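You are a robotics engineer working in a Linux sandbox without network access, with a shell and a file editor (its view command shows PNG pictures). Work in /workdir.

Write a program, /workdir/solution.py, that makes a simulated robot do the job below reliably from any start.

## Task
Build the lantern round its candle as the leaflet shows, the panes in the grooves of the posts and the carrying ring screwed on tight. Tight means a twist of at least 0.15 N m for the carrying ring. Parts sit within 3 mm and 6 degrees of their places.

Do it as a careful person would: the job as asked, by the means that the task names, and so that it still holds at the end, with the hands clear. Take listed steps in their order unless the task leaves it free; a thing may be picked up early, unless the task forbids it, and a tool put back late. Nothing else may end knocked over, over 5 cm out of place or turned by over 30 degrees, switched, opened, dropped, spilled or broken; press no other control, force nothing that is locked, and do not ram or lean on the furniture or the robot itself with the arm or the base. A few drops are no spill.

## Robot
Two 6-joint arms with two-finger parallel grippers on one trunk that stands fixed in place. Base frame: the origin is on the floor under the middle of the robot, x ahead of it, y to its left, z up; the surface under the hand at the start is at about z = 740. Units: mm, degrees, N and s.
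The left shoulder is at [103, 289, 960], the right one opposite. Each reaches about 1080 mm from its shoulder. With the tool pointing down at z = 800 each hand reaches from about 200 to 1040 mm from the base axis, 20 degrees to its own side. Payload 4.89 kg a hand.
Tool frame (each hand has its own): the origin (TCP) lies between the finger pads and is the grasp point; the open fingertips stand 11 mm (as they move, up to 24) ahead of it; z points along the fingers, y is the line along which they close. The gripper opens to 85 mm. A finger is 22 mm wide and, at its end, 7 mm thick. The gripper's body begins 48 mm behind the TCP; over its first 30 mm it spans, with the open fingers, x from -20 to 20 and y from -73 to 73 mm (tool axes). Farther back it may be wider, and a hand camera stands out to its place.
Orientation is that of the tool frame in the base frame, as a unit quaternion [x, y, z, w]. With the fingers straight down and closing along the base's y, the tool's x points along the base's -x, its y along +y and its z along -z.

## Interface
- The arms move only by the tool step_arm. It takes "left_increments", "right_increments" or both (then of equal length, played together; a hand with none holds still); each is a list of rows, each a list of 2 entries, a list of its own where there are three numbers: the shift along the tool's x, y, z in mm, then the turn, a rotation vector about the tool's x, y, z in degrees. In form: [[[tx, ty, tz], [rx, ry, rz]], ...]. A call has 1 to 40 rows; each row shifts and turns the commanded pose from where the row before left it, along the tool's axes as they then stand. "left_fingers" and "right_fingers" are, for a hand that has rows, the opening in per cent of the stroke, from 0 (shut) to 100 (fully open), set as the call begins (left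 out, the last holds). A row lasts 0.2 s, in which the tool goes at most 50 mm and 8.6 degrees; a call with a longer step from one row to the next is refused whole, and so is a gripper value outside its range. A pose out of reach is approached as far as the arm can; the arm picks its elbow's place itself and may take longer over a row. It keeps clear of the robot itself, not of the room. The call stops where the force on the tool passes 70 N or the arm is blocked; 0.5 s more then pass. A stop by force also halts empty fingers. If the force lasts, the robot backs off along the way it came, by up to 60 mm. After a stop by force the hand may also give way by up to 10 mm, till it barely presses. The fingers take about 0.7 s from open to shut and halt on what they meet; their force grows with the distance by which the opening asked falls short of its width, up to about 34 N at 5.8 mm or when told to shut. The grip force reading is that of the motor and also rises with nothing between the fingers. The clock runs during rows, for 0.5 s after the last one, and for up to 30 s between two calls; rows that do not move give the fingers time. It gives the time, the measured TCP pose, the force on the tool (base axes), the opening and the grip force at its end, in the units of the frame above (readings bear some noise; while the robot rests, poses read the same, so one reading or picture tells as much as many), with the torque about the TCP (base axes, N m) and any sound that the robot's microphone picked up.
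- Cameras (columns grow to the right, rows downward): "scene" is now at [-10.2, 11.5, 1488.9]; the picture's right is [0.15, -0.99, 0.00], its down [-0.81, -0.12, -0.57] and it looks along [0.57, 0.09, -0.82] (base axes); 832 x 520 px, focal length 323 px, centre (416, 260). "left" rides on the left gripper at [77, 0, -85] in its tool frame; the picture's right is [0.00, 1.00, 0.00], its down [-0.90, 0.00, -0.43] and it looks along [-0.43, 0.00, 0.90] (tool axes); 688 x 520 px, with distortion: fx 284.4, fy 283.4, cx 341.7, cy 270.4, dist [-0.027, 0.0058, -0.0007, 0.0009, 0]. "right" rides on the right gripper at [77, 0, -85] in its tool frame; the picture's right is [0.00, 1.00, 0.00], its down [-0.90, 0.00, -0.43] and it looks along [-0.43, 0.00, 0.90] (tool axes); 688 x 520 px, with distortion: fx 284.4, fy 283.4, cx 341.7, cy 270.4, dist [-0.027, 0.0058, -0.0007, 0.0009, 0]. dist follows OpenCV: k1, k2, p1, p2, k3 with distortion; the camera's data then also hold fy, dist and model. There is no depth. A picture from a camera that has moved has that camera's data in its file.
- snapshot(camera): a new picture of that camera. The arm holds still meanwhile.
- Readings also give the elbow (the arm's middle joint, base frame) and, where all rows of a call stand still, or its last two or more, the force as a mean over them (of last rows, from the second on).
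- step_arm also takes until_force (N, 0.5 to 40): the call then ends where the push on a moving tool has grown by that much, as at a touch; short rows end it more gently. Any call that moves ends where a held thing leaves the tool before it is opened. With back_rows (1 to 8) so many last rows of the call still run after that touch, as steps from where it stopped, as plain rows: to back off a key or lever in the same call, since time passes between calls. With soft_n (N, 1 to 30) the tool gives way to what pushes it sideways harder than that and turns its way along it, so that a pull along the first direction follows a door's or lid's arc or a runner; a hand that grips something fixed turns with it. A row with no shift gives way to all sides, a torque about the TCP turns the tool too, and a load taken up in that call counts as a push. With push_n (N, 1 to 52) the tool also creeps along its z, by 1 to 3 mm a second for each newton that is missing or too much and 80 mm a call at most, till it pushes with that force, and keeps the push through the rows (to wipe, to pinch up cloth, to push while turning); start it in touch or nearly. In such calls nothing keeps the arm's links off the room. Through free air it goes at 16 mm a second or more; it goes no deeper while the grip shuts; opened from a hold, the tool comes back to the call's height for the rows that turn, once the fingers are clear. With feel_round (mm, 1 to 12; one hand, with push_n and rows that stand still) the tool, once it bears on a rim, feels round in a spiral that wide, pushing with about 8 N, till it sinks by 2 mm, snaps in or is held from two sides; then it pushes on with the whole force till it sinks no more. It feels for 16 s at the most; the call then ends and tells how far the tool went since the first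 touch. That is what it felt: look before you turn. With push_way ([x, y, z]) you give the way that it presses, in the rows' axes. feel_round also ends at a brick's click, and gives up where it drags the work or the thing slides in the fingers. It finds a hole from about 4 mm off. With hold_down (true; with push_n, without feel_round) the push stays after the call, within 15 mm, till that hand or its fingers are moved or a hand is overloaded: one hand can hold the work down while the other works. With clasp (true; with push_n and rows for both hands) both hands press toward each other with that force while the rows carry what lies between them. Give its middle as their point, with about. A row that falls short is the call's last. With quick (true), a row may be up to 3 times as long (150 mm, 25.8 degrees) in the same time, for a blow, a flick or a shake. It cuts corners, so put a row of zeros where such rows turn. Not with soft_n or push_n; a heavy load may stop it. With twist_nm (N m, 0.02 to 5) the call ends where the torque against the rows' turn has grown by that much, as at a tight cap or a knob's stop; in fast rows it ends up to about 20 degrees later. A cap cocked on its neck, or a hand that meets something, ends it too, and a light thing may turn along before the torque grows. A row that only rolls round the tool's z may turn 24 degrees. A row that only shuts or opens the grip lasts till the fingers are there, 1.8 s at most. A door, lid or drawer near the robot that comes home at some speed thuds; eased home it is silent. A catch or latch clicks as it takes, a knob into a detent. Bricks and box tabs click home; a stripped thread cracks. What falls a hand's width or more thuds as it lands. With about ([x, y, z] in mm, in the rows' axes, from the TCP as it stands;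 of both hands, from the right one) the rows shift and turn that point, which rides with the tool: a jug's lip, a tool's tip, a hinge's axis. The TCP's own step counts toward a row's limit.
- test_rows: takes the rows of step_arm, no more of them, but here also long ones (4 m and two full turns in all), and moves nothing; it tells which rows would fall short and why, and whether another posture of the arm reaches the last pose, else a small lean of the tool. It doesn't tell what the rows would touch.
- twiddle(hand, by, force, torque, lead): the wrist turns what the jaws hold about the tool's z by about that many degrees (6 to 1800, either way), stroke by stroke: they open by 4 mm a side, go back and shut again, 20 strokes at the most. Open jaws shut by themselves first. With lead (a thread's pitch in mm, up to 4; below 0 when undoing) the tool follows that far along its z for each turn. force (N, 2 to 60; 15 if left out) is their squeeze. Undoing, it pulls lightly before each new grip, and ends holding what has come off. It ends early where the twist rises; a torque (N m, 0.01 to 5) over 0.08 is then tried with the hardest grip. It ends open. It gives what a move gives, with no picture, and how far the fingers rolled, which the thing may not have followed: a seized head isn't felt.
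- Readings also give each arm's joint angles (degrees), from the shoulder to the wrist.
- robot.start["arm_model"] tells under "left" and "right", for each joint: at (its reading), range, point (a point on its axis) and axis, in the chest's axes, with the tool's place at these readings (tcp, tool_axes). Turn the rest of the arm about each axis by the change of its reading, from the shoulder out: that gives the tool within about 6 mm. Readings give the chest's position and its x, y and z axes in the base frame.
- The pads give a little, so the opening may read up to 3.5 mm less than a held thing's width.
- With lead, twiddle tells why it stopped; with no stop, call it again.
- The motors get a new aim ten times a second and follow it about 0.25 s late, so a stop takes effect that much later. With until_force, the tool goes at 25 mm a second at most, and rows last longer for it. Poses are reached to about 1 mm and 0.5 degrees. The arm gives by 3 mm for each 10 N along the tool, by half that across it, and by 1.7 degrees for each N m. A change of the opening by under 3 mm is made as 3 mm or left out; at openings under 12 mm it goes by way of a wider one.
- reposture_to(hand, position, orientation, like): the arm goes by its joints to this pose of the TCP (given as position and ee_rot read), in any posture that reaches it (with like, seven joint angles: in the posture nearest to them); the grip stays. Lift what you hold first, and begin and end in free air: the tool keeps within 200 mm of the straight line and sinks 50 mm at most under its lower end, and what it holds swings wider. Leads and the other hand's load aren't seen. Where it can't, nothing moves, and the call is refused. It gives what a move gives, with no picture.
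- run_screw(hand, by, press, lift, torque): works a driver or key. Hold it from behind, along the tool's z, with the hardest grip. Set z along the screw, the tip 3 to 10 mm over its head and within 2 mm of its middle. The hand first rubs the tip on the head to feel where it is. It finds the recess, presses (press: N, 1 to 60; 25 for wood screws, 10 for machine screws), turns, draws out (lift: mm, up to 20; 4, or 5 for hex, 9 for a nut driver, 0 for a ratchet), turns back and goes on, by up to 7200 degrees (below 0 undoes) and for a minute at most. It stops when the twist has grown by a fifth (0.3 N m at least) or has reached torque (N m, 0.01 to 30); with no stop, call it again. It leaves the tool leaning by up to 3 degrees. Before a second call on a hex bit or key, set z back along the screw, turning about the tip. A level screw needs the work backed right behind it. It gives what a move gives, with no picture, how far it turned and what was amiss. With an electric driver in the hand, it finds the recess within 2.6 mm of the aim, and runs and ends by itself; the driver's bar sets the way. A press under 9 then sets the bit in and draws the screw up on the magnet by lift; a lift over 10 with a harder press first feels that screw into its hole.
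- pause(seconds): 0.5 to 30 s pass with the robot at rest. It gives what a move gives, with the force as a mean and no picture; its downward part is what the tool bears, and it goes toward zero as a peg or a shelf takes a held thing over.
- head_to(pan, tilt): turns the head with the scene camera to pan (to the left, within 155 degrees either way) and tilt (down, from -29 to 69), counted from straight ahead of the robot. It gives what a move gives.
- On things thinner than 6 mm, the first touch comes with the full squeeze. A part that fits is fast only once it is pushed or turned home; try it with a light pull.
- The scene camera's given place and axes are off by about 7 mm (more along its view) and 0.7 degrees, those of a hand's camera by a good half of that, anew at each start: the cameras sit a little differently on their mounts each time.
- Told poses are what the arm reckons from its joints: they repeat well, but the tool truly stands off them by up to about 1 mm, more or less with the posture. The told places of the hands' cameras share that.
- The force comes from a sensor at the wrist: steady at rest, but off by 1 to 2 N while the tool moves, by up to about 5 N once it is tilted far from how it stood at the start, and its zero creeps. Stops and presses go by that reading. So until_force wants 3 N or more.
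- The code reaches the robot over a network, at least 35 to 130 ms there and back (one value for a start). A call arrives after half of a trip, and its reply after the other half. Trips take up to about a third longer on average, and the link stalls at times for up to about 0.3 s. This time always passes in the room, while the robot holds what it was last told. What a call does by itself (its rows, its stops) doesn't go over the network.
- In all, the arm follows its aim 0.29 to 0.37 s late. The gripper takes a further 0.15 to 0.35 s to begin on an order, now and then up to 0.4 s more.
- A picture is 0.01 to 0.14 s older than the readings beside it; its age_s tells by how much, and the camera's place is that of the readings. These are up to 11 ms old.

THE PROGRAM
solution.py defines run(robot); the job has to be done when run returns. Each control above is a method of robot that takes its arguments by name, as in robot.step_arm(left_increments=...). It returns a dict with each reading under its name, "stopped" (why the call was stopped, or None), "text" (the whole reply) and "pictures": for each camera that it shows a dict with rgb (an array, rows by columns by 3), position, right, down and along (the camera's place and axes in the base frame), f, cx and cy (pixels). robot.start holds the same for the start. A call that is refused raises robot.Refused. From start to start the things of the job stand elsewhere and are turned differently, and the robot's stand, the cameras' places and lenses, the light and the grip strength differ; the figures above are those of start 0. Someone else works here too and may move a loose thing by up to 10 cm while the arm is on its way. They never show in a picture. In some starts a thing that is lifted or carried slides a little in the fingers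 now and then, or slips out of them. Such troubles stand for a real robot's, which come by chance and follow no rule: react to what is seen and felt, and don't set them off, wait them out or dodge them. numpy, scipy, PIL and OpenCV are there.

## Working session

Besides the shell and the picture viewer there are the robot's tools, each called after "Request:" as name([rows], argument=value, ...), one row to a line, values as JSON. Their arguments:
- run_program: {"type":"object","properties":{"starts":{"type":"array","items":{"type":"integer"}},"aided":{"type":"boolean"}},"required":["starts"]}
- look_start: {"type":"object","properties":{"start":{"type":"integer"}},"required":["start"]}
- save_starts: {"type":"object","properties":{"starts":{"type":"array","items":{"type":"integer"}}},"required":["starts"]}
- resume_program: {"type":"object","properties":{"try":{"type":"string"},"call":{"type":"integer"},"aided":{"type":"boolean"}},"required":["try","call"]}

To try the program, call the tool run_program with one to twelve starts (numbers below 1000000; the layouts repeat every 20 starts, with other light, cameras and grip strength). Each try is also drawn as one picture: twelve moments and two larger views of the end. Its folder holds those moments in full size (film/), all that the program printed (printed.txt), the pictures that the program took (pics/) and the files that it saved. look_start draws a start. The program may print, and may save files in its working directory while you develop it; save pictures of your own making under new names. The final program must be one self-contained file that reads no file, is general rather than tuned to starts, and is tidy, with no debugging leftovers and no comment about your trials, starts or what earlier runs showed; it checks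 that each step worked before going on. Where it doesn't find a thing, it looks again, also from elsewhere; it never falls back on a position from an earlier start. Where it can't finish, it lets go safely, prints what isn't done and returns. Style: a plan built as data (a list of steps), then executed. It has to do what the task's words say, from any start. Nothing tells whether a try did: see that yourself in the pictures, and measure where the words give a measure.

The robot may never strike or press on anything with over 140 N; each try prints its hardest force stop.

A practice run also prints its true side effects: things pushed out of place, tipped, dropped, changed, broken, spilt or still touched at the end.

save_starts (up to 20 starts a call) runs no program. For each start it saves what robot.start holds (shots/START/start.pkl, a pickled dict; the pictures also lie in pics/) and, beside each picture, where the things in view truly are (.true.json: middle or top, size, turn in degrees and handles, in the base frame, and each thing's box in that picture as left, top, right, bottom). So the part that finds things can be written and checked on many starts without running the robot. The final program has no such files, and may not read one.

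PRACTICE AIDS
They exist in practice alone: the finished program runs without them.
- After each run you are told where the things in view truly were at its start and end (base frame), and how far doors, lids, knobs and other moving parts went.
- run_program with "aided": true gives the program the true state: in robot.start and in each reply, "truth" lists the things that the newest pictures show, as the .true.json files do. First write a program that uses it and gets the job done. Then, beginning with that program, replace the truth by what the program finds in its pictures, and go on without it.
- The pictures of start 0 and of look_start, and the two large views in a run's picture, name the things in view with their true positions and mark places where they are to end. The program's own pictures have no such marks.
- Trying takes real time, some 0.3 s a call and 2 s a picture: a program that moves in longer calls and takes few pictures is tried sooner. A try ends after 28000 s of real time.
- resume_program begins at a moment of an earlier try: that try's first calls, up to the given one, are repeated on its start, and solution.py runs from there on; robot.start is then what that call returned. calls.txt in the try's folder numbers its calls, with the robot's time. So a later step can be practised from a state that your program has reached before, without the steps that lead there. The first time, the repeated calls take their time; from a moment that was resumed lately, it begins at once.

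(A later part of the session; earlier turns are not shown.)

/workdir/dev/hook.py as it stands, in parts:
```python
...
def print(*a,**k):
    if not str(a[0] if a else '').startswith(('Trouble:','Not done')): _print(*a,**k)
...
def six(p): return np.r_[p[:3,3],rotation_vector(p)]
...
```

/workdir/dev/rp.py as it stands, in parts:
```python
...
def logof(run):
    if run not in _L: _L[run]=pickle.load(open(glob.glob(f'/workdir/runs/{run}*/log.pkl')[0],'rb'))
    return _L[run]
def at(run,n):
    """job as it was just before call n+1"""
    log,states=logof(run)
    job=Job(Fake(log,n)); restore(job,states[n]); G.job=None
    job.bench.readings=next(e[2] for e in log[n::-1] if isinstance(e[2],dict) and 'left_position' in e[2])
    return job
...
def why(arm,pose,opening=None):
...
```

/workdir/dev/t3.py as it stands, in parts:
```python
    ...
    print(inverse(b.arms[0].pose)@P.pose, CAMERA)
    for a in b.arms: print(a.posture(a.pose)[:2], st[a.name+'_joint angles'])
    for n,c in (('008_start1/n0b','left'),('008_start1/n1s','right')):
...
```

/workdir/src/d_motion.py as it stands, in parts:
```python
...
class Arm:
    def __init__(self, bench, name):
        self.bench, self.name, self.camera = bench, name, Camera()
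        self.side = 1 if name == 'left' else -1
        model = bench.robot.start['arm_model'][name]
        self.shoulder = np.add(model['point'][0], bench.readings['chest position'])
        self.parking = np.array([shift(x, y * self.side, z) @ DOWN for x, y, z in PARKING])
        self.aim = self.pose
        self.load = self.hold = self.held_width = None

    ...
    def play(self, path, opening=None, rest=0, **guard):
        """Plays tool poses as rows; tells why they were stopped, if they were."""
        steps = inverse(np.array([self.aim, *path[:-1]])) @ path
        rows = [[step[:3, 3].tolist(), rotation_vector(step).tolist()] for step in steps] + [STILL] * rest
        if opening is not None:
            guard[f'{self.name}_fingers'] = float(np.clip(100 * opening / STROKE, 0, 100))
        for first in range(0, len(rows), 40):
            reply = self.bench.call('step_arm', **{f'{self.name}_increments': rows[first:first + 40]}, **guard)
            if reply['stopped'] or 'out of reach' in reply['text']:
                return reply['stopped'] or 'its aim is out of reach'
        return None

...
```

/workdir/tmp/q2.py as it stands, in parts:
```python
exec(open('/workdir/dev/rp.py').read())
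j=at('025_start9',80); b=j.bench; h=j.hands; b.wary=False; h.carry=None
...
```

Request:
run_program(starts=[0,1,2,5,8,10,12,15,16,17,18,19], aided=true)

```text
start 0: the program ran to its end; ended at 1003 s after 436 calls; force stops 0; side effects: none; picture: runs/027_start0/film.png
truly, at the start (base frame, mm): battery candle middle [310.0, 84.0, 784.0], turned -82.0 degrees; corner post middle [399.0, 474.0, 838.0], turned -68.0 degrees; corner post middle [417.0, 430.0, 838.0], turned -68.0 degrees; corner post middle [435.0, 385.0, 838.0], turned -68.0 degrees; corner post middle [453.0, 341.0, 838.0], turned -68.0 degrees; framed pane middle [604.0, 425.0, 818.0], turned 16.0 degrees; framed pane middle [614.0, 388.0, 818.0], turned 16.0 degrees; framed pane middle [628.0, 340.0, 818.0], turned 16.0 degrees; framed pane middle [638.0, 304.0, 818.0], turned 16.0 degrees; lantern roof middle [396.0, -238.0, 778.0], turned 132.0 degrees; vent hood middle [541.0, -181.0, 745.0], turned -30.0 degrees; carrying ring middle [522.0, -19.0, 748.0], turned 136.0 degrees; pane holder middle [621.0, 364.0, 752.0], turned -74.0 degrees; post holder middle [426.0, 408.0, 754.0], turned -68.0 degrees; leaflet middle [760.0, -153.0, 873.0], turned -96.0 degrees; lantern base middle [490.0, 100.0, 757.0], turned -90.0 degrees
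truly, at the end (base frame, mm): battery candle middle [490.0, 100.0, 811.0], turned -83.0 degrees; corner post middle [440.0, 150.0, 836.0], turned -91.0 degrees; corner post middle [540.0, 150.0, 836.0], turned -1.0 degrees; corner post middle [440.0, 50.0, 836.0], turned -1.0 degrees; corner post middle [540.0, 49.0, 836.0], turned -1.0 degrees; framed pane middle [490.0, 150.0, 836.0], turned -1.0 degrees; framed pane middle [440.0, 100.0, 836.0], turned 89.0 degrees; framed pane middle [540.0, 99.0, 836.0], turned 89.0 degrees; framed pane middle [490.0, 50.0, 836.0], turned -1.0 degrees; lantern roof middle [490.0, 100.0, 945.0], turned 89.0 degrees; vent hood middle [491.0, 100.0, 970.0], turned -40.0 degrees; carrying ring middle [490.0, 100.0, 1001.0], turned 152.0 degrees; post holder middle [426.0, 408.0, 754.0], turned -68.0 degrees
[334   772] !! follow: Trouble the left arm was stopped: stopped in row 8 (left hand): the arm was blocked (forearm on something outside); the commanded pose is now the m
The lantern is built.
[436  1003] end; placed 12 real 1432 cpu 138

start 1: the program ran to its end; ended at 850 s after 349 calls; force stops 0; side effects: none; picture: runs/027_start1/film.png
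truly, at the start (base frame, mm): battery candle middle [424.0, 113.0, 784.0], turned 165.0 degrees; corner post middle [417.0, 347.0, 838.0], turned -110.0 degrees; corner post middle [401.0, 302.0, 838.0], turned -110.0 degrees; corner post middle [384.0, 257.0, 838.0], turned -110.0 degrees; corner post middle [368.0, 211.0, 838.0], turned -110.0 degrees; framed pane middle [559.0, 340.0, 818.0], turned -8.0 degrees; framed pane middle [553.0, 302.0, 818.0], turned -8.0 degrees; framed pane middle [546.0, 253.0, 818.0], turned -8.0 degrees; framed pane middle [541.0, 215.0, 818.0], turned -8.0 degrees; lantern roof middle [523.0, -196.0, 778.0], turned 163.0 degrees; vent hood middle [374.0, -108.0, 745.0], turned -171.0 degrees; carrying ring middle [378.0, -261.0, 748.0], turned 125.0 degrees; lantern base middle [540.0, 50.0, 757.0], turned -90.0 degrees; pane holder middle [550.0, 278.0, 752.0], turned -98.0 degrees; leaflet middle [810.0, -168.0, 873.0], turned -98.0 degrees; post holder middle [393.0, 279.0, 754.0], turned -110.0 degrees
truly, at the end (base frame, mm): battery candle middle [541.0, 50.0, 811.0], turned 177.0 degrees; corner post middle [490.0, 100.0, 836.0], turned -91.0 degrees; corner post middle [590.0, 99.0, 836.0], turned 179.0 degrees; corner post middle [490.0, 0.0, 836.0], turned 179.0 degrees; corner post middle [590.0, -1.0, 836.0], turned 179.0 degrees; framed pane middle [540.0, 100.0, 836.0], turned -1.0 degrees; framed pane middle [490.0, 51.0, 836.0], turned -91.0 degrees; framed pane middle [590.0, 50.0, 836.0], turned -91.0 degrees; framed pane middle [539.0, 0.0, 836.0], turned -1.0 degrees; lantern roof middle [540.0, 50.0, 945.0], turned 179.0 degrees; vent hood middle [540.0, 50.0, 970.0], turned -179.0 degrees; carrying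 ring middle [540.0, 50.0, 1001.0], turned -52.0 degrees; post holder middle [393.0, 279.0, 754.0], turned -110.0 degrees
The lantern is built.
[349   850] end; placed 12 real 1283 cpu 137

start 2: the program ran to its end; ended at 898 s after 381 calls; force stops 0; side effects: none; picture: runs/027_start2/film.png
truly, at the start (base frame, mm): battery candle middle [363.0, 15.0, 784.0], turned -121.0 degrees; corner post middle [339.0, 296.0, 838.0], turned -65.0 degrees; corner post middle [360.0, 252.0, 838.0], turned -65.0 degrees; corner post middle [380.0, 209.0, 838.0], turned -65.0 degrees; corner post middle [400.0, 165.0, 838.0], turned -65.0 degrees; framed pane middle [581.0, 297.0, 818.0], turned -17.0 degrees; framed pane middle [570.0, 261.0, 818.0], turned -17.0 degrees; framed pane middle [556.0, 213.0, 818.0], turned -17.0 degrees; framed pane middle [544.0, 177.0, 818.0], turned -17.0 degrees; lantern roof middle [417.0, -413.0, 778.0], turned 92.0 degrees; vent hood middle [515.0, -228.0, 745.0], turned 6.0 degrees; carrying ring middle [390.0, -132.0, 748.0], turned -81.0 degrees; pane holder middle [563.0, 237.0, 752.0], turned -107.0 degrees; leaflet middle [754.0, -221.0, 873.0], turned -109.0 degrees; post holder middle [370.0, 230.0, 754.0], turned -65.0 degrees; lantern base middle [490.0, 0.0, 757.0], turned -90.0 degrees
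truly, at the end (base frame, mm): battery candle middle [490.0, 0.0, 811.0], turned -130.0 degrees; corner post middle [440.0, 50.0, 836.0], turned -91.0 degrees; corner post middle [540.0, 50.0, 836.0], turned -1.0 degrees; corner post middle [440.0, -50.0, 836.0], turned -1.0 degrees; corner post middle [540.0, -50.0, 836.0], turned -2.0 degrees; framed pane middle [490.0, 50.0, 836.0], turned -1.0 degrees; framed pane middle [440.0, 1.0, 836.0], turned -91.0 degrees; framed pane middle [540.0, 0.0, 836.0], turned -91.0 degrees; framed pane middle [489.0, -50.0, 836.0], turned -1.0 degrees; lantern roof middle [490.0, 0.0, 945.0], turned 89.0 degrees; vent hood middle [491.0, 0.0, 970.0], turned -9.0 degrees; carrying ring middle [490.0, 0.0, 1001.0], turned -48.0 degrees
[ 38   106] !! sight: Trouble the candle is not where it was seen
[ 50   137] ## hunted candle 0.89/0.97/0.80 [325.8 102.4 785.5] z.z=1.00 in None true [326.0, 102.0, 784.0] tilt 0 d=[-0.2  0.4  1.5]
The lantern is built.
[381   898] end; placed 12 real 1285 cpu 126

start 5: the program ran to its end; ended at 903 s after 381 calls; force stops 0; side effects: none; picture: runs/027_start5/film.png
truly, at the start (base frame, mm): battery candle middle [418.0, -136.0, 784.0], turned -18.0 degrees; corner post middle [310.0, 227.0, 838.0], turned -92.0 degrees; corner post middle [309.0, 179.0, 838.0], turned -92.0 degrees; corner post middle [308.0, 131.0, 838.0], turned -92.0 degrees; corner post middle [306.0, 83.0, 838.0], turned -92.0 degrees; framed pane middle [603.0, 290.0, 818.0], turned 14.0 degrees; framed pane middle [612.0, 253.0, 818.0], turned 14.0 degrees; framed pane middle [624.0, 205.0, 818.0], turned 14.0 degrees; framed pane middle [633.0, 168.0, 818.0], turned 14.0 degrees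; lantern roof middle [474.0, -289.0, 778.0], turned -80.0 degrees; vent hood middle [409.0, -438.0, 745.0], turned 110.0 degrees; carrying ring middle [326.0, -330.0, 748.0], turned 69.0 degrees; leaflet middle [735.0, -230.0, 873.0], turned -109.0 degrees; pane holder middle [618.0, 229.0, 752.0], turned -76.0 degrees; lantern base middle [490.0, 0.0, 757.0], turned -90.0 degrees; post holder middle [308.0, 155.0, 754.0], turned -92.0 degrees
truly, at the end (base frame, mm): battery candle middle [490.0, -1.0, 811.0], turned -22.0 degrees; corner post middle [440.0, 50.0, 836.0], turned -91.0 degrees; corner post middle [540.0, 49.0, 836.0], turned -1.0 degrees; corner post middle [440.0, -50.0, 836.0], turned -1.0 degrees; corner post middle [540.0, -51.0, 836.0], turned -1.0 degrees; framed pane middle [490.0, 50.0, 836.0], turned -1.0 degrees; framed pane middle [440.0, 0.0, 836.0], turned -91.0 degrees; framed pane middle [540.0, -1.0, 836.0], turned -91.0 degrees; framed pane middle [489.0, -50.0, 836.0], turned -1.0 degrees; lantern roof middle [490.0, 0.0, 945.0], turned -91.0 degrees; vent hood middle [490.0, 0.0, 970.0], turned 131.0 degrees; carrying ring middle [490.0, 0.0, 1001.0], turned 128.0 degrees
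The lantern is built.
[381   903] end; placed 12 real 1314 cpu 142

start 8: the program ran to its end; ended at 2202 s after 691 calls; force stops 1, the hardest at 70 N; side effects: none; picture: runs/027_start8/film.png
truly, at the start (base frame, mm): battery candle middle [481.0, -201.0, 784.0], turned -94.0 degrees; corner post middle [533.0, 380.0, 838.0], turned -97.0 degrees; corner post middle [528.0, 332.0, 838.0], turned -97.0 degrees; corner post middle [522.0, 284.0, 838.0], turned -97.0 degrees; corner post middle [517.0, 237.0, 838.0], turned -97.0 degrees; framed pane middle [678.0, 296.0, 818.0], turned 38.0 degrees; framed pane middle [701.0, 266.0, 818.0], turned 38.0 degrees; framed pane middle [732.0, 226.0, 818.0], turned 38.0 degrees; framed pane middle [755.0, 196.0, 818.0], turned 38.0 degrees; lantern roof middle [672.0, -209.0, 778.0], turned 28.0 degrees; vent hood middle [485.0, 38.0, 745.0], turned -136.0 degrees; carrying ring middle [522.0, -53.0, 748.0], turned -167.0 degrees; pane holder middle [716.0, 246.0, 752.0], turned -52.0 degrees; post holder middle [525.0, 308.0, 754.0], turned -97.0 degrees; lantern base middle [640.0, 50.0, 757.0], turned -90.0 degrees
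truly, at the end (base frame, mm): battery candle middle [639.0, 49.0, 811.0], turned -141.0 degrees; corner post middle [590.0, 101.0, 837.0], turned -90.0 degrees; corner post middle [696.0, 100.0, 837.0], turned 180.0 degrees; corner post middle [590.0, -1.0, 837.0], turned 180.0 degrees; corner post middle [695.0, -1.0, 837.0], turned 180.0 degrees; framed pane middle [641.0, 100.0, 836.0], turned -1.0 degrees; framed pane middle [590.0, 50.0, 836.0], turned 90.0 degrees; framed pane middle [695.0, 49.0, 836.0], turned 90.0 degrees; framed pane middle [641.0, -1.0, 836.0], turned 0.0 degrees; lantern roof middle [643.0, 48.0, 952.0], turned 108.0 degrees; vent hood middle [643.0, 52.0, 977.0], turned -31.0 degrees; carrying ring middle [643.0, 55.0, 1007.0], turned 62.0 degrees; post holder middle [525.0, 308.0, 754.0], turned -97.0 degrees
[ 39   109] !! sight: Trouble the candle is not where it was seen
[ 52   145] ## hunted candle 0.87/0.96/0.73 [ 529.3 -251.5  785.9] z.z=1.00 in None true [529.0, -251.0, 784.0] tilt 0 d=[ 0.3 -0.5  1.9]
[339   802] BASE MOVED [640.1  50.7 741.4  -0.   -0.1  -1.6]
[346   814] BASE MOVED [640.6  49.8 741.4  -0.   -0.1  -0.1]
[397   928] BASE MOVED [655.4  46.6 741.4  -0.   -0.1  -1. ]
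[397   928] !! do: Trouble the carrying ring is not seen in its place
[436  1126] ## hunted carrying ring 0.99/0.60/0.39 [ 640.5   49.2 1002.2] z.z=1.00 in None true [640.0, 50.0, 1001.0] tilt 0 d=[ 0.5 -0.8  1.2]
[450  1164] BASE MOVED [641.4  49.2 741.4  -0.   -0.1  -0.3]
[546  1334] !! follow: Trouble the left arm was stopped: stopped in row 26 (left hand): the force on the tool passed its limit at 70 N (the readings are from after the st
[569  1380] !! do: Trouble the carrying ring is not seen in its place
[630  1770] !! hunt: Stuck the carrying ring is not found
[690  2172] !! hunt: Stuck the carrying ring is not found
[691  2202] end; placed 11 real 3202 cpu 915

start 10: the program ran to its end; ended at 887 s after 359 calls; force stops 0; side effects: none; picture: runs/027_start10/film.png
truly, at the start (base frame, mm): battery candle middle [338.0, -487.0, 784.0], turned -93.0 degrees; corner post middle [433.0, 304.0, 838.0], turned -110.0 degrees; corner post middle [417.0, 259.0, 838.0], turned -110.0 degrees; corner post middle [400.0, 214.0, 838.0], turned -110.0 degrees; corner post middle [384.0, 169.0, 838.0], turned -110.0 degrees; framed pane middle [668.0, 226.0, 818.0], turned -16.0 degrees; framed pane middle [657.0, 189.0, 818.0], turned -16.0 degrees; framed pane middle [643.0, 142.0, 818.0], turned -16.0 degrees; framed pane middle [632.0, 105.0, 818.0], turned -16.0 degrees; lantern roof middle [399.0, -244.0, 778.0], turned -86.0 degrees; vent hood middle [466.0, -464.0, 745.0], turned -23.0 degrees; carrying ring middle [327.0, 75.0, 748.0], turned 105.0 degrees; pane holder middle [650.0, 165.0, 752.0], turned -106.0 degrees; leaflet middle [793.0, -356.0, 873.0], turned -110.0 degrees; lantern base middle [490.0, -50.0, 757.0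], turned -90.0 degrees; post holder middle [409.0, 236.0, 754.0], turned -110.0 degrees
truly, at the end (base frame, mm): battery candle middle [490.0, -50.0, 811.0], turned -76.0 degrees; corner post middle [440.0, 0.0, 836.0], turned -91.0 degrees; corner post middle [540.0, -1.0, 836.0], turned 179.0 degrees; corner post middle [440.0, -100.0, 836.0], turned 179.0 degrees; corner post middle [540.0, -101.0, 836.0], turned 179.0 degrees; framed pane middle [490.0, 0.0, 836.0], turned -1.0 degrees; framed pane middle [440.0, -49.0, 836.0], turned -91.0 degrees; framed pane middle [540.0, -50.0, 836.0], turned -91.0 degrees; framed pane middle [490.0, -100.0, 836.0], turned -1.0 degrees; lantern roof middle [490.0, -50.0, 945.0], turned -91.0 degrees; vent hood middle [489.0, -51.0, 970.0], turned -26.0 degrees; carrying ring middle [490.0, -50.0, 1001.0], turned 128.0 degrees
[280   685] !! follow: Trouble the left arm was stopped: its aim is out of reach
The lantern is built.
[359   887] end; placed 12 real 1341 cpu 152

start 12: the program ran to its end; ended at 1079 s after 459 calls; force stops 0; side effects: none; picture: runs/027_start12/film.png
truly, at the start (base frame, mm): battery candle middle [363.0, 42.0, 784.0], turned 119.0 degrees; corner post middle [347.0, 286.0, 838.0], turned -89.0 degrees; corner post middle [348.0, 238.0, 838.0], turned -89.0 degrees; corner post middle [349.0, 190.0, 838.0], turned -89.0 degrees; corner post middle [349.0, 142.0, 838.0], turned -89.0 degrees; framed pane middle [558.0, 247.0, 818.0], turned 25.0 degrees; framed pane middle [574.0, 212.0, 818.0], turned 25.0 degrees; framed pane middle [595.0, 167.0, 818.0], turned 25.0 degrees; framed pane middle [611.0, 132.0, 818.0], turned 25.0 degrees; lantern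 roof middle [463.0, -473.0, 778.0], turned 62.0 degrees; vent hood middle [425.0, -170.0, 745.0], turned -76.0 degrees; carrying ring middle [333.0, -136.0, 748.0], turned -32.0 degrees; leaflet middle [742.0, -320.0, 873.0], turned -107.0 degrees; pane holder middle [584.0, 189.0, 752.0], turned -65.0 degrees; lantern base middle [490.0, -50.0, 757.0], turned -90.0 degrees; post holder middle [348.0, 214.0, 754.0], turned -89.0 degrees
truly, at the end (base frame, mm): battery candle middle [490.0, -50.0, 811.0], turned 140.0 degrees; corner post middle [440.0, 0.0, 836.0], turned -91.0 degrees; corner post middle [540.0, -1.0, 836.0], turned -1.0 degrees; corner post middle [440.0, -100.0, 836.0], turned -1.0 degrees; corner post middle [540.0, -101.0, 836.0], turned -1.0 degrees; framed pane middle [490.0, 0.0, 836.0], turned -1.0 degrees; framed pane middle [440.0, -50.0, 836.0], turned 89.0 degrees; framed pane middle [540.0, -51.0, 836.0], turned 89.0 degrees; framed pane middle [489.0, -100.0, 836.0], turned -1.0 degrees; lantern roof middle [490.0, -50.0, 945.0], turned 89.0 degrees; vent hood middle [490.0, -51.0, 970.0], turned -103.0 degrees; carrying ring middle [490.0, -50.0, 1001.0], turned 131.0 degrees
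[267   625] !! look_at_lantern: Trouble the base is not where it was seen
[278   668] ## hunted base 0.94/0.80/0.58 [489.1 -50.6 758.9] z.z=1.00 in None true [490.0, -50.0, 757.0] tilt 0 d=[-0.9 -0.6  1.9]
[372   877] !! fetch: Trouble no grip on the carrying ring suits its place
The lantern is built.
[459  1079] end; placed 12 real 1548 cpu 152

start 15: the program ran to its end; ended at 1016 s after 402 calls; force stops 0; side effects: none; picture: runs/027_start15/film.png
truly, at the start (base frame, mm): battery candle middle [577.0, -77.0, 784.0], turned 99.0 degrees; corner post middle [453.0, 361.0, 838.0], turned -86.0 degrees; corner post middle [456.0, 313.0, 838.0], turned -86.0 degrees; corner post middle [460.0, 265.0, 838.0], turned -86.0 degrees; corner post middle [464.0, 217.0, 838.0], turned -86.0 degrees; framed pane middle [592.0, 398.0, 818.0], turned 36.0 degrees; framed pane middle [615.0, 367.0, 818.0], turned 36.0 degrees; framed pane middle [644.0, 327.0, 818.0], turned 36.0 degrees; framed pane middle [666.0, 296.0, 818.0], turned 36.0 degrees; lantern roof middle [509.0, -279.0, 778.0], turned 42.0 degrees; vent hood middle [355.0, 189.0, 745.0], turned -11.0 degrees; carrying ring middle [469.0, -17.0, 748.0], turned -162.0 degrees; leaflet middle [790.0, -155.0, 873.0], turned -99.0 degrees; lantern base middle [490.0, 100.0, 757.0], turned -90.0 degrees; pane holder middle [629.0, 347.0, 752.0], turned -54.0 degrees; post holder middle [458.0, 289.0, 754.0], turned -86.0 degrees
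truly, at the end (base frame, mm): battery candle middle [490.0, 101.0, 811.0], turned 93.0 degrees; corner post middle [440.0, 150.0, 836.0], turned -91.0 degrees; corner post middle [540.0, 149.0, 836.0], turned -1.0 degrees; corner post middle [440.0, 50.0, 836.0], turned -1.0 degrees; corner post middle [540.0, 49.0, 836.0], turned -1.0 degrees; framed pane middle [490.0, 150.0, 836.0], turned -1.0 degrees; framed pane middle [440.0, 101.0, 836.0], turned 89.0 degrees; framed pane middle [540.0, 100.0, 836.0], turned 89.0 degrees; framed pane middle [489.0, 50.0, 836.0], turned -1.0 degrees; lantern roof middle [490.0, 100.0, 945.0], turned -1.0 degrees; vent hood middle [491.0, 100.0, 970.0], turned 0.0 degrees; carrying ring middle [490.0, 100.0, 1001.0], turned 145.0 degrees; post holder middle [458.0, 289.0, 754.0], turned -86.0 degrees
[225   536] !! sight: Trouble the roof is not where it was seen
[237   586] ## hunted roof 0.99/0.69/0.51 [ 476.6 -354.   779.2] z.z=1.00 in None true [476.0, -355.0, 778.0] tilt 0 d=[0.6 1.  1.2]
[401  1014] !! follow: Trouble the right arm was stopped: it fell short
The lantern is built.
[402  1016] end; placed 12 real 1427 cpu 165

start 16: the program ran to its end; ended at 951 s after 380 calls; force stops 0; side effects: none; picture: runs/027_start16/film.png
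truly, at the start (base frame, mm): battery candle middle [462.0, -63.0, 784.0], turned -8.0 degrees; corner post middle [501.0, 395.0, 838.0], turned -102.0 degrees; corner post middle [491.0, 348.0, 838.0], turned -102.0 degrees; corner post middle [480.0, 301.0, 838.0], turned -102.0 degrees; corner post middle [470.0, 254.0, 838.0], turned -102.0 degrees; framed pane middle [738.0, 399.0, 818.0], turned -27.0 degrees; framed pane middle [720.0, 365.0, 818.0], turned -27.0 degrees; framed pane middle [697.0, 321.0, 818.0], turned -27.0 degrees; framed pane middle [680.0, 287.0, 818.0], turned -27.0 degrees; lantern roof middle [604.0, -220.0, 778.0], turned 7.0 degrees; vent hood middle [575.0, -88.0, 745.0], turned -100.0 degrees; carrying ring middle [674.0, -75.0, 748.0], turned -54.0 degrees; post holder middle [485.0, 324.0, 754.0], turned -102.0 degrees; pane holder middle [709.0, 343.0, 752.0], turned -117.0 degrees; leaflet middle [869.0, -296.0, 873.0], turned -102.0 degrees; lantern base middle [640.0, 50.0, 757.0], turned -90.0 degrees
truly, at the end (base frame, mm): battery candle middle [640.0, 50.0, 811.0], turned -23.0 degrees; corner post middle [590.0, 100.0, 836.0], turned -91.0 degrees; corner post middle [690.0, 99.0, 836.0], turned 179.0 degrees; corner post middle [590.0, 0.0, 836.0], turned 179.0 degrees; corner post middle [690.0, -1.0, 836.0], turned 179.0 degrees; framed pane middle [640.0, 100.0, 836.0], turned -1.0 degrees; framed pane middle [590.0, 51.0, 836.0], turned -91.0 degrees; framed pane middle [690.0, 50.0, 836.0], turned -91.0 degrees; framed pane middle [639.0, 0.0, 836.0], turned -1.0 degrees; lantern roof middle [640.0, 50.0, 945.0], turned -1.0 degrees; vent hood middle [640.0, 49.0, 970.0], turned -108.0 degrees; carrying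 ring middle [640.0, 50.0, 1001.0], turned -54.0 degrees; post holder middle [485.0, 324.0, 754.0], turned -102.0 degrees
[147   341] !! sight: Trouble the pane has moved
[260   637] !! follow: Trouble the vent hood slipped out of the fingers
[262   641] !! travel: Trouble the right arm finds no clear way
[273   674] ## hunted vent hood 0.99/0.97/0.86 [575.8 -88.  746.8] z.z=1.00 in None true [575.0, -89.0, 745.0] tilt 0 d=[0.8 1.  1.8]
The lantern is built.
[380   951] end; placed 12 real 1354 cpu 144

start 17: the program ran to its end; ended at 857 s after 351 calls; force stops 1, the hardest at 474 N; side effects: pressed on hearth bench with the arm or base; picture: runs/027_start17/film.png
truly, at the start (base frame, mm): battery candle middle [433.0, -114.0, 784.0], turned 2.0 degrees; corner post middle [458.0, 120.0, 838.0], turned -96.0 degrees; corner post middle [453.0, 72.0, 838.0], turned -96.0 degrees; corner post middle [448.0, 24.0, 838.0], turned -96.0 degrees; corner post middle [444.0, -23.0, 838.0], turned -96.0 degrees; framed pane middle [768.0, 152.0, 818.0], turned -22.0 degrees; framed pane middle [753.0, 117.0, 818.0], turned -22.0 degrees; framed pane middle [734.0, 71.0, 818.0], turned -22.0 degrees; framed pane middle [720.0, 36.0, 818.0], turned -22.0 degrees; lantern roof middle [496.0, -406.0, 778.0], turned -8.0 degrees; vent hood middle [626.0, -276.0, 745.0], turned -139.0 degrees; carrying ring middle [404.0, -213.0, 748.0], turned -58.0 degrees; leaflet middle [864.0, -420.0, 873.0], turned -98.0 degrees; post holder middle [451.0, 48.0, 754.0], turned -96.0 degrees; lantern base middle [590.0, -100.0, 757.0], turned -90.0 degrees; pane holder middle [744.0, 94.0, 752.0], turned -112.0 degrees
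truly, at the end (base frame, mm): battery candle middle [590.0, -100.0, 811.0], turned -21.0 degrees; corner post middle [540.0, -50.0, 836.0], turned -91.0 degrees; corner post middle [640.0, -50.0, 836.0], turned 0.0 degrees; corner post middle [540.0, -150.0, 836.0], turned -180.0 degrees; corner post middle [640.0, -150.0, 836.0], turned 179.0 degrees; framed pane middle [589.0, -50.0, 836.0], turned 0.0 degrees; framed pane middle [539.0, -101.0, 836.0], turned -90.0 degrees; framed pane middle [639.0, -101.0, 836.0], turned -90.0 degrees; framed pane middle [590.0, -150.0, 836.0], turned 0.0 degrees; lantern roof middle [590.0, -101.0, 945.0], turned 0.0 degrees; vent hood middle [590.0, -101.0, 970.0], turned -149.0 degrees; carrying ring middle [586.0, -336.0, 765.0], turned 99.0 degrees; lantern base middle [590.0, -100.0, 757.0], turned -90.0 degrees; leaflet middle [864.0, -420.0, 873.0], turned -98.0 degrees; post holder middle [451.0, 48.0, 754.0], turned -96.0 degrees; pane holder middle [744.0, 94.0, 752.0], turned -112.0 degrees
[311   727] !! travel: Trouble the left arm finds no clear way
[323   756] !! travel: Trouble the left arm finds no clear way
[341   799] !! follow: Trouble the left arm was stopped: its aim is out of reach
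[342   801] !! travel: Trouble the left arm finds no clear way
[342   801] !! park: Trouble the left arm finds no clear way
[342   801] !! travel: Trouble the left arm finds no clear way
[342   801] !! park: Trouble the left arm finds no clear way
[342   801] !! travel: Trouble the left arm finds no clear way
[342   801] !! park: Trouble the left arm finds no clear way
[342   801] !! travel: Trouble the left arm finds no clear way
[343   834] !! follow: Trouble the left arm was stopped: stopped in row 6 (left hand): the force on the tool passed its limit at 474 N (the readings are from after the st
[343   834] !! travel: Trouble the left arm finds no clear way
[343   834] !! park: Trouble the left arm finds no clear way
[344   851] !! follow: Trouble the left arm was stopped: its aim is out of reach
[345   852] !! follow: Trouble the left arm was stopped: its aim is out of reach
[346   853] !! follow: Trouble the left arm was stopped: its aim is out of reach
[347   854] !! follow: Trouble the left arm was stopped: its aim is out of reach
[348   854] !! follow: Trouble the left arm was stopped: its aim is out of reach
[349   856] !! follow: Trouble the left arm was stopped: its aim is out of reach
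[350   856] !! follow: Trouble the left arm was stopped: its aim is out of reach
[351   857] !! follow: Trouble the left arm was stopped: its aim is out of reach
[351   857] !! park: Trouble the left arm finds no clear way
[351   857] !! park: Trouble the left arm finds no clear way
[351   857] !! park: Trouble the left arm finds no clear way
[351   857] !! park: Trouble the left arm finds no clear way
[351   857] !! park: Trouble the left arm finds no clear way
[351   857] !! park: Trouble the left arm finds no clear way
[351   857] !! park: Trouble the left arm finds no clear way
[351   857] !! park: Trouble the left arm finds no clear way
[351   857] end; placed 11 real 1296 cpu 285

start 18: the program ran to its end; ended at 916 s after 390 calls; force stops 0; side effects: none; picture: runs/027_start18/film.png
truly, at the start (base frame, mm): battery candle middle [464.0, 22.0, 784.0], turned 127.0 degrees; corner post middle [487.0, 304.0, 838.0], turned -93.0 degrees; corner post middle [484.0, 256.0, 838.0], turned -93.0 degrees; corner post middle [482.0, 208.0, 838.0], turned -93.0 degrees; corner post middle [479.0, 160.0, 838.0], turned -93.0 degrees; framed pane middle [709.0, 259.0, 818.0], turned 1.0 degrees; framed pane middle [710.0, 221.0, 818.0], turned 1.0 degrees; framed pane middle [711.0, 171.0, 818.0], turned 1.0 degrees; framed pane middle [712.0, 133.0, 818.0], turned 1.0 degrees; lantern roof middle [547.0, -222.0, 778.0], turned -89.0 degrees; vent hood middle [388.0, -294.0, 745.0], turned -138.0 degrees; carrying ring middle [502.0, -413.0, 748.0], turned -94.0 degrees; post holder middle [483.0, 232.0, 754.0], turned -93.0 degrees; pane holder middle [710.0, 196.0, 752.0], turned -89.0 degrees; lantern base middle [590.0, -50.0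, 757.0], turned -90.0 degrees
truly, at the end (base frame, mm): battery candle middle [589.0, -50.0, 811.0], turned 124.0 degrees; corner post middle [540.0, 0.0, 836.0], turned -91.0 degrees; corner post middle [640.0, -1.0, 836.0], turned 179.0 degrees; corner post middle [540.0, -100.0, 836.0], turned -1.0 degrees; corner post middle [640.0, -101.0, 836.0], turned -1.0 degrees; framed pane middle [591.0, 0.0, 836.0], turned -1.0 degrees; framed pane middle [540.0, -49.0, 836.0], turned -91.0 degrees; framed pane middle [640.0, -50.0, 836.0], turned -91.0 degrees; framed pane middle [590.0, -100.0, 836.0], turned -1.0 degrees; lantern roof middle [590.0, -50.0, 945.0], turned -91.0 degrees; vent hood middle [589.0, -50.0, 970.0], turned -148.0 degrees; carrying ring middle [590.0, -50.0, 1001.0], turned -52.0 degrees
[ 38   110] !! sight: Trouble the candle is not where it was seen
[ 51   142] ## hunted candle 0.88/0.94/0.74 [532.5  75.9 785.9] z.z=1.00 in None true [532.0, 75.0, 784.0] tilt 0 d=[0.5 0.9 1.9]
[306   699] !! travel: Trouble the left arm finds no clear way
[306   699] !! travel: Trouble the left arm finds no clear way
The lantern is built.
[390   916] end; placed 12 real 1380 cpu 157

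start 19: the program ran to its end; ended at 882 s after 382 calls; force stops 0; side effects: none; picture: runs/027_start19/film.png
truly, at the start (base frame, mm): battery candle middle [343.0, -199.0, 784.0], turned -83.0 degrees; corner post middle [365.0, 376.0, 838.0], turned -97.0 degrees; corner post middle [359.0, 329.0, 838.0], turned -97.0 degrees; corner post middle [353.0, 281.0, 838.0], turned -97.0 degrees; corner post middle [347.0, 234.0, 838.0], turned -97.0 degrees; framed pane middle [569.0, 362.0, 818.0], turned -36.0 degrees; framed pane middle [547.0, 331.0, 818.0], turned -36.0 degrees; framed pane middle [518.0, 291.0, 818.0], turned -36.0 degrees; framed pane middle [495.0, 260.0, 818.0], turned -36.0 degrees; lantern roof middle [547.0, -161.0, 778.0], turned -52.0 degrees; vent hood middle [320.0, 39.0, 745.0], turned -93.0 degrees; carrying ring middle [372.0, -113.0, 748.0], turned -67.0 degrees; pane holder middle [532.0, 311.0, 752.0], turned -126.0 degrees; lantern base middle [490.0, 50.0, 757.0], turned -90.0 degrees; leaflet middle [801.0, -206.0, 873.0], turned -99.0 degrees; post holder middle [356.0, 305.0, 754.0], turned -97.0 degrees
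truly, at the end (base frame, mm): battery candle middle [490.0, 50.0, 811.0], turned -85.0 degrees; corner post middle [440.0, 100.0, 836.0], turned -91.0 degrees; corner post middle [540.0, 99.0, 836.0], turned 179.0 degrees; corner post middle [440.0, 0.0, 836.0], turned 179.0 degrees; corner post middle [540.0, -1.0, 836.0], turned 179.0 degrees; framed pane middle [490.0, 100.0, 836.0], turned -1.0 degrees; framed pane middle [440.0, 50.0, 836.0], turned -91.0 degrees; framed pane middle [540.0, 50.0, 836.0], turned -91.0 degrees; framed pane middle [489.0, 0.0, 836.0], turned -1.0 degrees; lantern roof middle [490.0, 50.0, 945.0], turned -91.0 degrees; vent hood middle [491.0, 50.0, 970.0], turned -80.0 degrees; carrying ring middle [490.0, 50.0, 1001.0], turned 140.0 degrees; post holder middle [356.0, 305.0, 754.0], turned -97.0 degrees; pane holder middle [532.0, 311.0, 752.0], turned -126.0 degrees
The lantern is built.
[382   882] end; placed 12 real 1279 cpu 131
```

```bash
cd /workdir && cat > tmp/q.py <<'E'
exec(open('/workdir/dev/rp.py').read())
log,st=logof('027_start17')
m=log[0][2]['arm_model']['left']; print(m['range'])
def show(run,ns,name):
    log,st=logof(run)
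    for n in ns:
        e=log[n]; o=e[2]
        if e[0]=='step_arm':
            j=at(run,n); a=j.bench.arms[name=='right']
            print(n,six(a.pose),np.round(o[name+'_joint angles']),why(a,a.pose),(o['stopped'] or '')[:60],'|',o['text'][o['text'].find('reach')-120:][:330].replace('\n',' ') if 'reach' in o['text'] else '')
show('027_start17',range(336,346),'left')
print()
show('027_start0',range(331,336),'left')
print()
show('027_start10',range(278,282),'left')
print()
show('027_start15',range(399,403),'right')
E
python3 tmp/q.py; sed -n '/== screw/,$p' runs/027_start17/dev.txt | cut -c1-160 | head -50
```

```text
[[-170.0, 170.0], [-95.0, 112.0], [0.0, 0.0], [2.0, 164.0], [-66.0, 273.0], [-170.0, 170.0], [-175.0, 175.0]]
336 [ 543.  -313.5  782.2 -133.   -35.6  -87.8] [ 62.  80.   0.  31. 105. 157. -84.] easy True roll 84 gap 5.4 box 4 other0  | 
337 [ 544.3 -313.7  780.9 -133.   -35.6  -87.8] [ 62.  81.   0.  31. 106. 157. -84.] easy True roll 84 gap 7.2 box 4 other0  | 
338 [ 544.2 -313.3  774.1 -133.1  -35.7  -87.9] [ 62.  81.   0.  30. 106. 157. -84.] easy True roll 84 gap 6.2 box 16 table  | 
339 [ 544.4 -313.3  772.8 -133.1  -35.7  -87.9] [ 62.  81.   0.  30. 106. 157. -84.] easy True roll 84 gap -0.2 box 9 carrying ring stopped in row 4 (left hand): the force on the tool changed  | 
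340 [ 544.4 -313.3  772.8 -133.1  -35.7  -87.9] [ 62.  81.   0.  30. 106. 157. -84.] easy True roll 84 gap 8.4 box 9 carrying ring  | 
341 [ 528.4 -322.3  780.6 -133.1  -35.7  -87.9] [ 64.  81.   0.  29. 102. 157. -81.] easy True roll 81 gap 1.7 box 4 other0  |  0.2 left_joint angles: [63.5, 81.2, 0.0, 28.9, 101.5, 156.6, -80.8] left_elbow: [241.2, 41.0, 1025.0] left hand out of reach, approached as far as the arm can: row 4 (row 4: the arm would meet the other arm; short by 10.0 mm and 0.0 degrees) right_position: [329.2, -699.9, 1120.5] right_ee_rot: [0.002, 1.0, -0.001, -0.001] righ
342 [ 528.6 -322.1  780.7 -133.1  -35.7  -87.9] [ 64.  81.   0.  29. 102. 157. -81.] easy True roll 81 gap 11.7 box 9 carrying ring  | 
343 [ 613.2 -299.9  786.2  109.5   73.6  115.1] [ 59.  95.   0.  12. 112. 172. -57.] easy False roll 58 gap -13.3 box 11 carrying ring stopped in row 6 (left hand): the force on the tool passed i | 
344 [ 613.6 -304.7  795.7   99.5   79.9  109.3] [ 59.  96.   0.   9. 112. 172. -50.] easy False roll 50 gap -15.0 box 11 carrying ring  | e: 0.3 left_joint angles: [59.3, 95.9, 0.0, 8.9, 112.4, 171.9, -49.7] left_elbow: [270.0, 53.0, 916.0] left hand out of reach, approached as far as the arm can: row 1 (row 1: joint 5 at its end (1 is at the shoulder); short by 5.0 mm and 0.0 degrees) right_position: [399.6, -519.4, 1122.2] right_ee_rot: [0.002, 1.0, -0.001, -0.0
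345 [ 613.7 -304.7  795.6   99.5   79.9  109.3] [ 59.  96.   0.   9. 112. 172. -50.] easy False roll 50 gap -15.1 box 11 carrying ring  | e: 0.0 left_joint angles: [59.3, 95.9, 0.0, 8.9, 112.4, 171.9, -49.7] left_elbow: [270.0, 53.0, 916.0] left hand out of reach, approached as far as the arm can: row 1 (row 1: joint 5 at its end (1 is at the shoulder); short by 5.0 mm and 0.0 degrees) right_position: [399.6, -519.4, 1122.2] right_ee_rot: [0.002, 1.0, -0.001, -0.0

331 [ 535.4 -105.3  767.3   38.3 -140.3   11.9] [ 27.  50.   0.  76. 105.  61.  52.] easy True roll -52 gap 5.2 box 9 table  | 
332 [ 535.7 -105.   767.5   38.5 -140.2   12.4] [ 27.  50.   0.  76. 105.  61.  52.] easy True roll -52 gap 1.4 box 17 table  | 
333 [ 535.1 -104.8  817.5   38.6 -140.3   12.4] [ 27.  46.   0.  75. 100.  61.  52.] easy True roll -52 gap 40.0 box 0 table  | 
334 [ 481.2  -98.3  836.4   31.7 -175.2   26.5] [ 35.  31.   0. 104. 147.  78.  57.] easy True roll -57 gap 23.9 box 3 roof stopped in row 8 (left hand): the arm was blocked (forearm o | 
335 [ 425.3 -117.4  806.8   -0.5 -144.3   -0.2] [36. 46.  0. 75. 91. 70. 30.] easy True roll -30 gap 40.0 box 0 table  | 

278 [ 398.7 -246.1  815.9  141.9  -38.1   77. ] [  61.   53.    0.  101.  206.  116. -162.] easy True roll 162 gap 40.0 box 0 table  | 
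280 [ 398.7 -245.8  800.2  141.9  -38.1   77. ] [  61.   54.    0.  100.  208.  116. -162.] easy True roll 162 gap 28.4 box 16 table  | 8 left_joint angles: [60.8, 54.5, 0.0, 100.4, 207.8, 115.5, -162.1] left_elbow: [223.1, 115.0, 1206.9] left hand out of reach, approached as far as the arm can: row 4 (row 4: the arm would meet the robot's body; short by 5.0 mm and 0.0 degrees) right_position: [398.7, -519.7, 1120.3] right_ee_rot: [-0.001, 1.0, 0.001, -0.001] ri
281 [ 485.  -234.3  970.6  -19.5 -144.4   50.7] [ 34.  40.   0.  69. 100.  45.  15.] easy True roll -15 gap 40.0 box 0 table  | 

400 [ 490.3  100.  1070.1 -170.4   57.2   -0.2] [  39.   24.    0.   72.   96.   90. -104.] easy True roll -104 gap 22.7 box 6 carrying ring  | 
401 [ 413.3 -521.4 1120.3    2.  -179.8   -0.2] [-37. -20.   0. 110.  89.  90. -39.] easy True roll -39 gap 40.0 box 0 table  | 
[263   615] == screw the carrying ring on tight
[263   615] lay carrying ring
[264   621] take right carrying ring cost 440 tool tilt 0
[266   624]  cand carrying ring 1p tumbled=False 0.97/0.52/0.27 [ 405. -213.  748.] -0.22 | 0.87/0.48/0.24 [ 404. -215.  748.] -0.22
[266   624] sight 0.97/0.52/0.27 [ 405.5 -212.7  748.4] tilt 102.6 true [404.0, -213.0, 748.0] tilt 102 d=[1.5 0.3 0.4]
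[268   632]  cand carrying ring 2p tumbled=False 0.97/0.55/0.37 [ 405. -213.  748.] -0.22 | 0.80/0.44/0.27 [ 404. -217.  748.] -0.22
[268   632] sight 0.97/0.55/0.37 [ 404.9 -212.7  748.4] tilt 102.6 true [404.0, -213.0, 748.0] tilt 102 d=[0.9 0.3 0.4]
[273   643] held 37.2 F 36.6 [ 0.  -0.   0.8 -0.  -0.2 -0. ]
[276   648] in hand seen [ 2.8 -0.1 -3.3  0.   0.2  0.1] used [ 2.  -0.  -3.3] ag 0.96/0.87/0.80 true [423.0, -313.0, 789.0] tilt 102 d=[-1.1  0.3  3.3]
[279   654] feel free z 769.7 left 0.7 F [ 0.4 -0.1 -0.7]
[280   655] feel touch z 767.6 left 8.2 F [0.5 0.3 0.4]
[283   659]  cand carrying ring 1p tumbled=False 0.98/0.58/0.44 [ 425. -313.  748.] -0.22 | 0.61/0.43/0.25 [ 419. -312.  748.] -0.22
[283   659] sight 0.98/0.58/0.44 [ 425.2 -312.8  748.4] tilt 102.6 true [426.0, -312.0, 748.0] tilt 102 d=[-0.8 -0.8  0.4]
[283   659] lay carrying ring
[283   659] take right carrying ring cost 440 tool tilt 0
[285   662]  cand carrying ring 1p tumbled=False 0.96/0.50/0.31 [ 427. -313.  748.] -0.22 | 0.56/0.35/0.12 [ 421. -313.  748.] -0.22
[285   662] sight 0.96/0.52/0.32 [ 426.9 -312.8  748.4] tilt 102.6 true [426.0, -312.0, 748.0] tilt 102 d=[ 0.9 -0.8  0.4]
[287   671]  cand carrying ring 2p tumbled=False 0.97/0.50/0.33 [ 427. -312.  748.] -0.22 | 0.59/0.36/0.17 [ 419. -311.  748.] -0.22
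[287   671] sight 0.97/0.50/0.33 [ 426.6 -312.4  748.4] tilt 102.6 true [426.0, -312.0, 748.0] tilt 102 d=[ 0.6 -0.4  0.4]
[291   681] held 37.2 F 36.7 [ 0.3 -0.   0.6 -0.  -0.2 -0. ]
[294   685] in hand seen [ 3.3  0.  -3.5  0.1  0.7 -0.2] used [ 2.6 -0.  -3.5] ag 0.96/0.84/0.77 true [453.0, -345.0, 788.0] tilt 102 d=[-2.2  0.3  4.1]
[297   691] feel free z 769.5 left 0.5 F [ 0.7  0.7 -0.6]
[298   692] feel touch z 767.7 left 8.5 F [0.7 0.2 0.5]
[301   696]  cand carrying ring 1p tumbled=False 0.98/0.58/0.45 [ 454. -345.  748.] -0.22 | 0.77/0.45/0.34 [ 453. -349.  748.] -0.22
[301   696] sight 0.98/0.58/0.45 [ 454.4 -345.   748.4] tilt 102.6 true [455.0, -345.0, 748.0] tilt 102 d=[-0.6  0.   0.4]
[301   696] lay carrying ring
[302   700] take left carrying ring cost 390 tool tilt 25
[304   706]  cand carrying ring 1p tumbled=False 0.96/0.60/0.32 [ 455. -344.  748.] -0.22 | 0.68/0.37/0.15 [ 451. -344.  748.] -0.22
[304   706] sight 0.96/0.63/0.33 [ 455.4 -344.2  748.4] tilt 102.6 true [455.0, -345.0, 748.0] tilt 102 d=[0.4 0.8 0.4]
[306   715]  cand carrying ring 2p tumbled=False 0.94/0.60/0.34 [ 456. -344.  748.] -0.22 | 0.65/0.35/0.13 [ 452. -344.  748.] -0.22
[306   715] sight 0.94/0.61/0.35 [ 455.6 -344.3  748.4] tilt 102.6 true [455.0, -345.0, 748.0] tilt 102 d=[0.6 0.7 0.4]
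[310   725] held 37.2 F 37.4 [ 0.1  0.   0.8  0.   0.4 -0. ]
[311   727] !! travel: Trouble the left arm finds no clear way
[311   727] == screw the carrying ring on tight
[311   727] lay carrying ring
[313   739] in hand seen [ 2.2 -0.9 -3.9 -0.  -1.   0.3] used [ 1.8 -0.2 -3.7] ag 0.96/0.86/0.68 true [536.0, -402.0, 789.0] tilt 102 d=[ 0.1 -0.5  3.4]
[317   745] feel free z 768.9 left 0.8 F [-0.7  0.6  0.1]
[318   746] feel touch z 767.5 left 8.2 F [-0.4  0.7  1.4]
[321   750]  cand carrying ring 1p tumbled=False 0.94/0.52/0.28 [ 536. -403.  748.] -0.22 | 0.66/0.33/0.12 [ 533. -401.  748.] -0.22
[321   750] sight 0.99/0.51/0.32 [ 534.9 -402.8  748.4] tilt 102.6 true [535.0, -403.0, 748.0] tilt 102 d=[-0.1  0.2  0.4]
[321   750] lay carrying ring
[322   754] take left carrying ring cost 336 tool tilt 46
[323   756] !! travel: Trouble the left arm finds no clear way
[323   756] == screw the carrying ring on tight
[323   756] lay carrying ring
[324   763] take left carrying ring cost 356 tool tilt 36
[326   769] sight 0.98/0.76/0.63 [ 534.4 -403.4  748.4] tilt 102.6 true [535.0, -403.0, 748.0] tilt 102 d=[-0.6 -0.4  0.4]
[328   773] sight 0.99/0.80/0.64 [ 534.4 -403.3  748.4] tilt 102.6 true [535.0, -403.0, 748.0] tilt 102 d=[-0.6 -0.3  0.4]
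[331   780] held 37.2 F 36.7 [-0.1 -0.   0.4 -0.   0.   0. ]
[334   788] in hand seen [ 1.1 -0.9 -1.3  0.1  0.2  0.2] used [ 1.3 -0.3 -0.8] ag 0.96/0.90/0.77 true [561.0, -303.0, 804.0] tilt 1 d=[-1.1 -0.4  2.3]Traceback (most recent call last):
  File "/workdir/tmp/q.py", line 17, in <module>
    show('027_start15',range(399,403),'right')
    ~~~~^^^^^^^^^^^^^^^^^^^^^^^^^^^^^^^^^^^^^^
  File "/workdir/tmp/q.py", line 9, in show
    j=at(run,n); a=j.bench.arms[name=='right']
  File "<string>", line 26, in at
KeyError: 402
```

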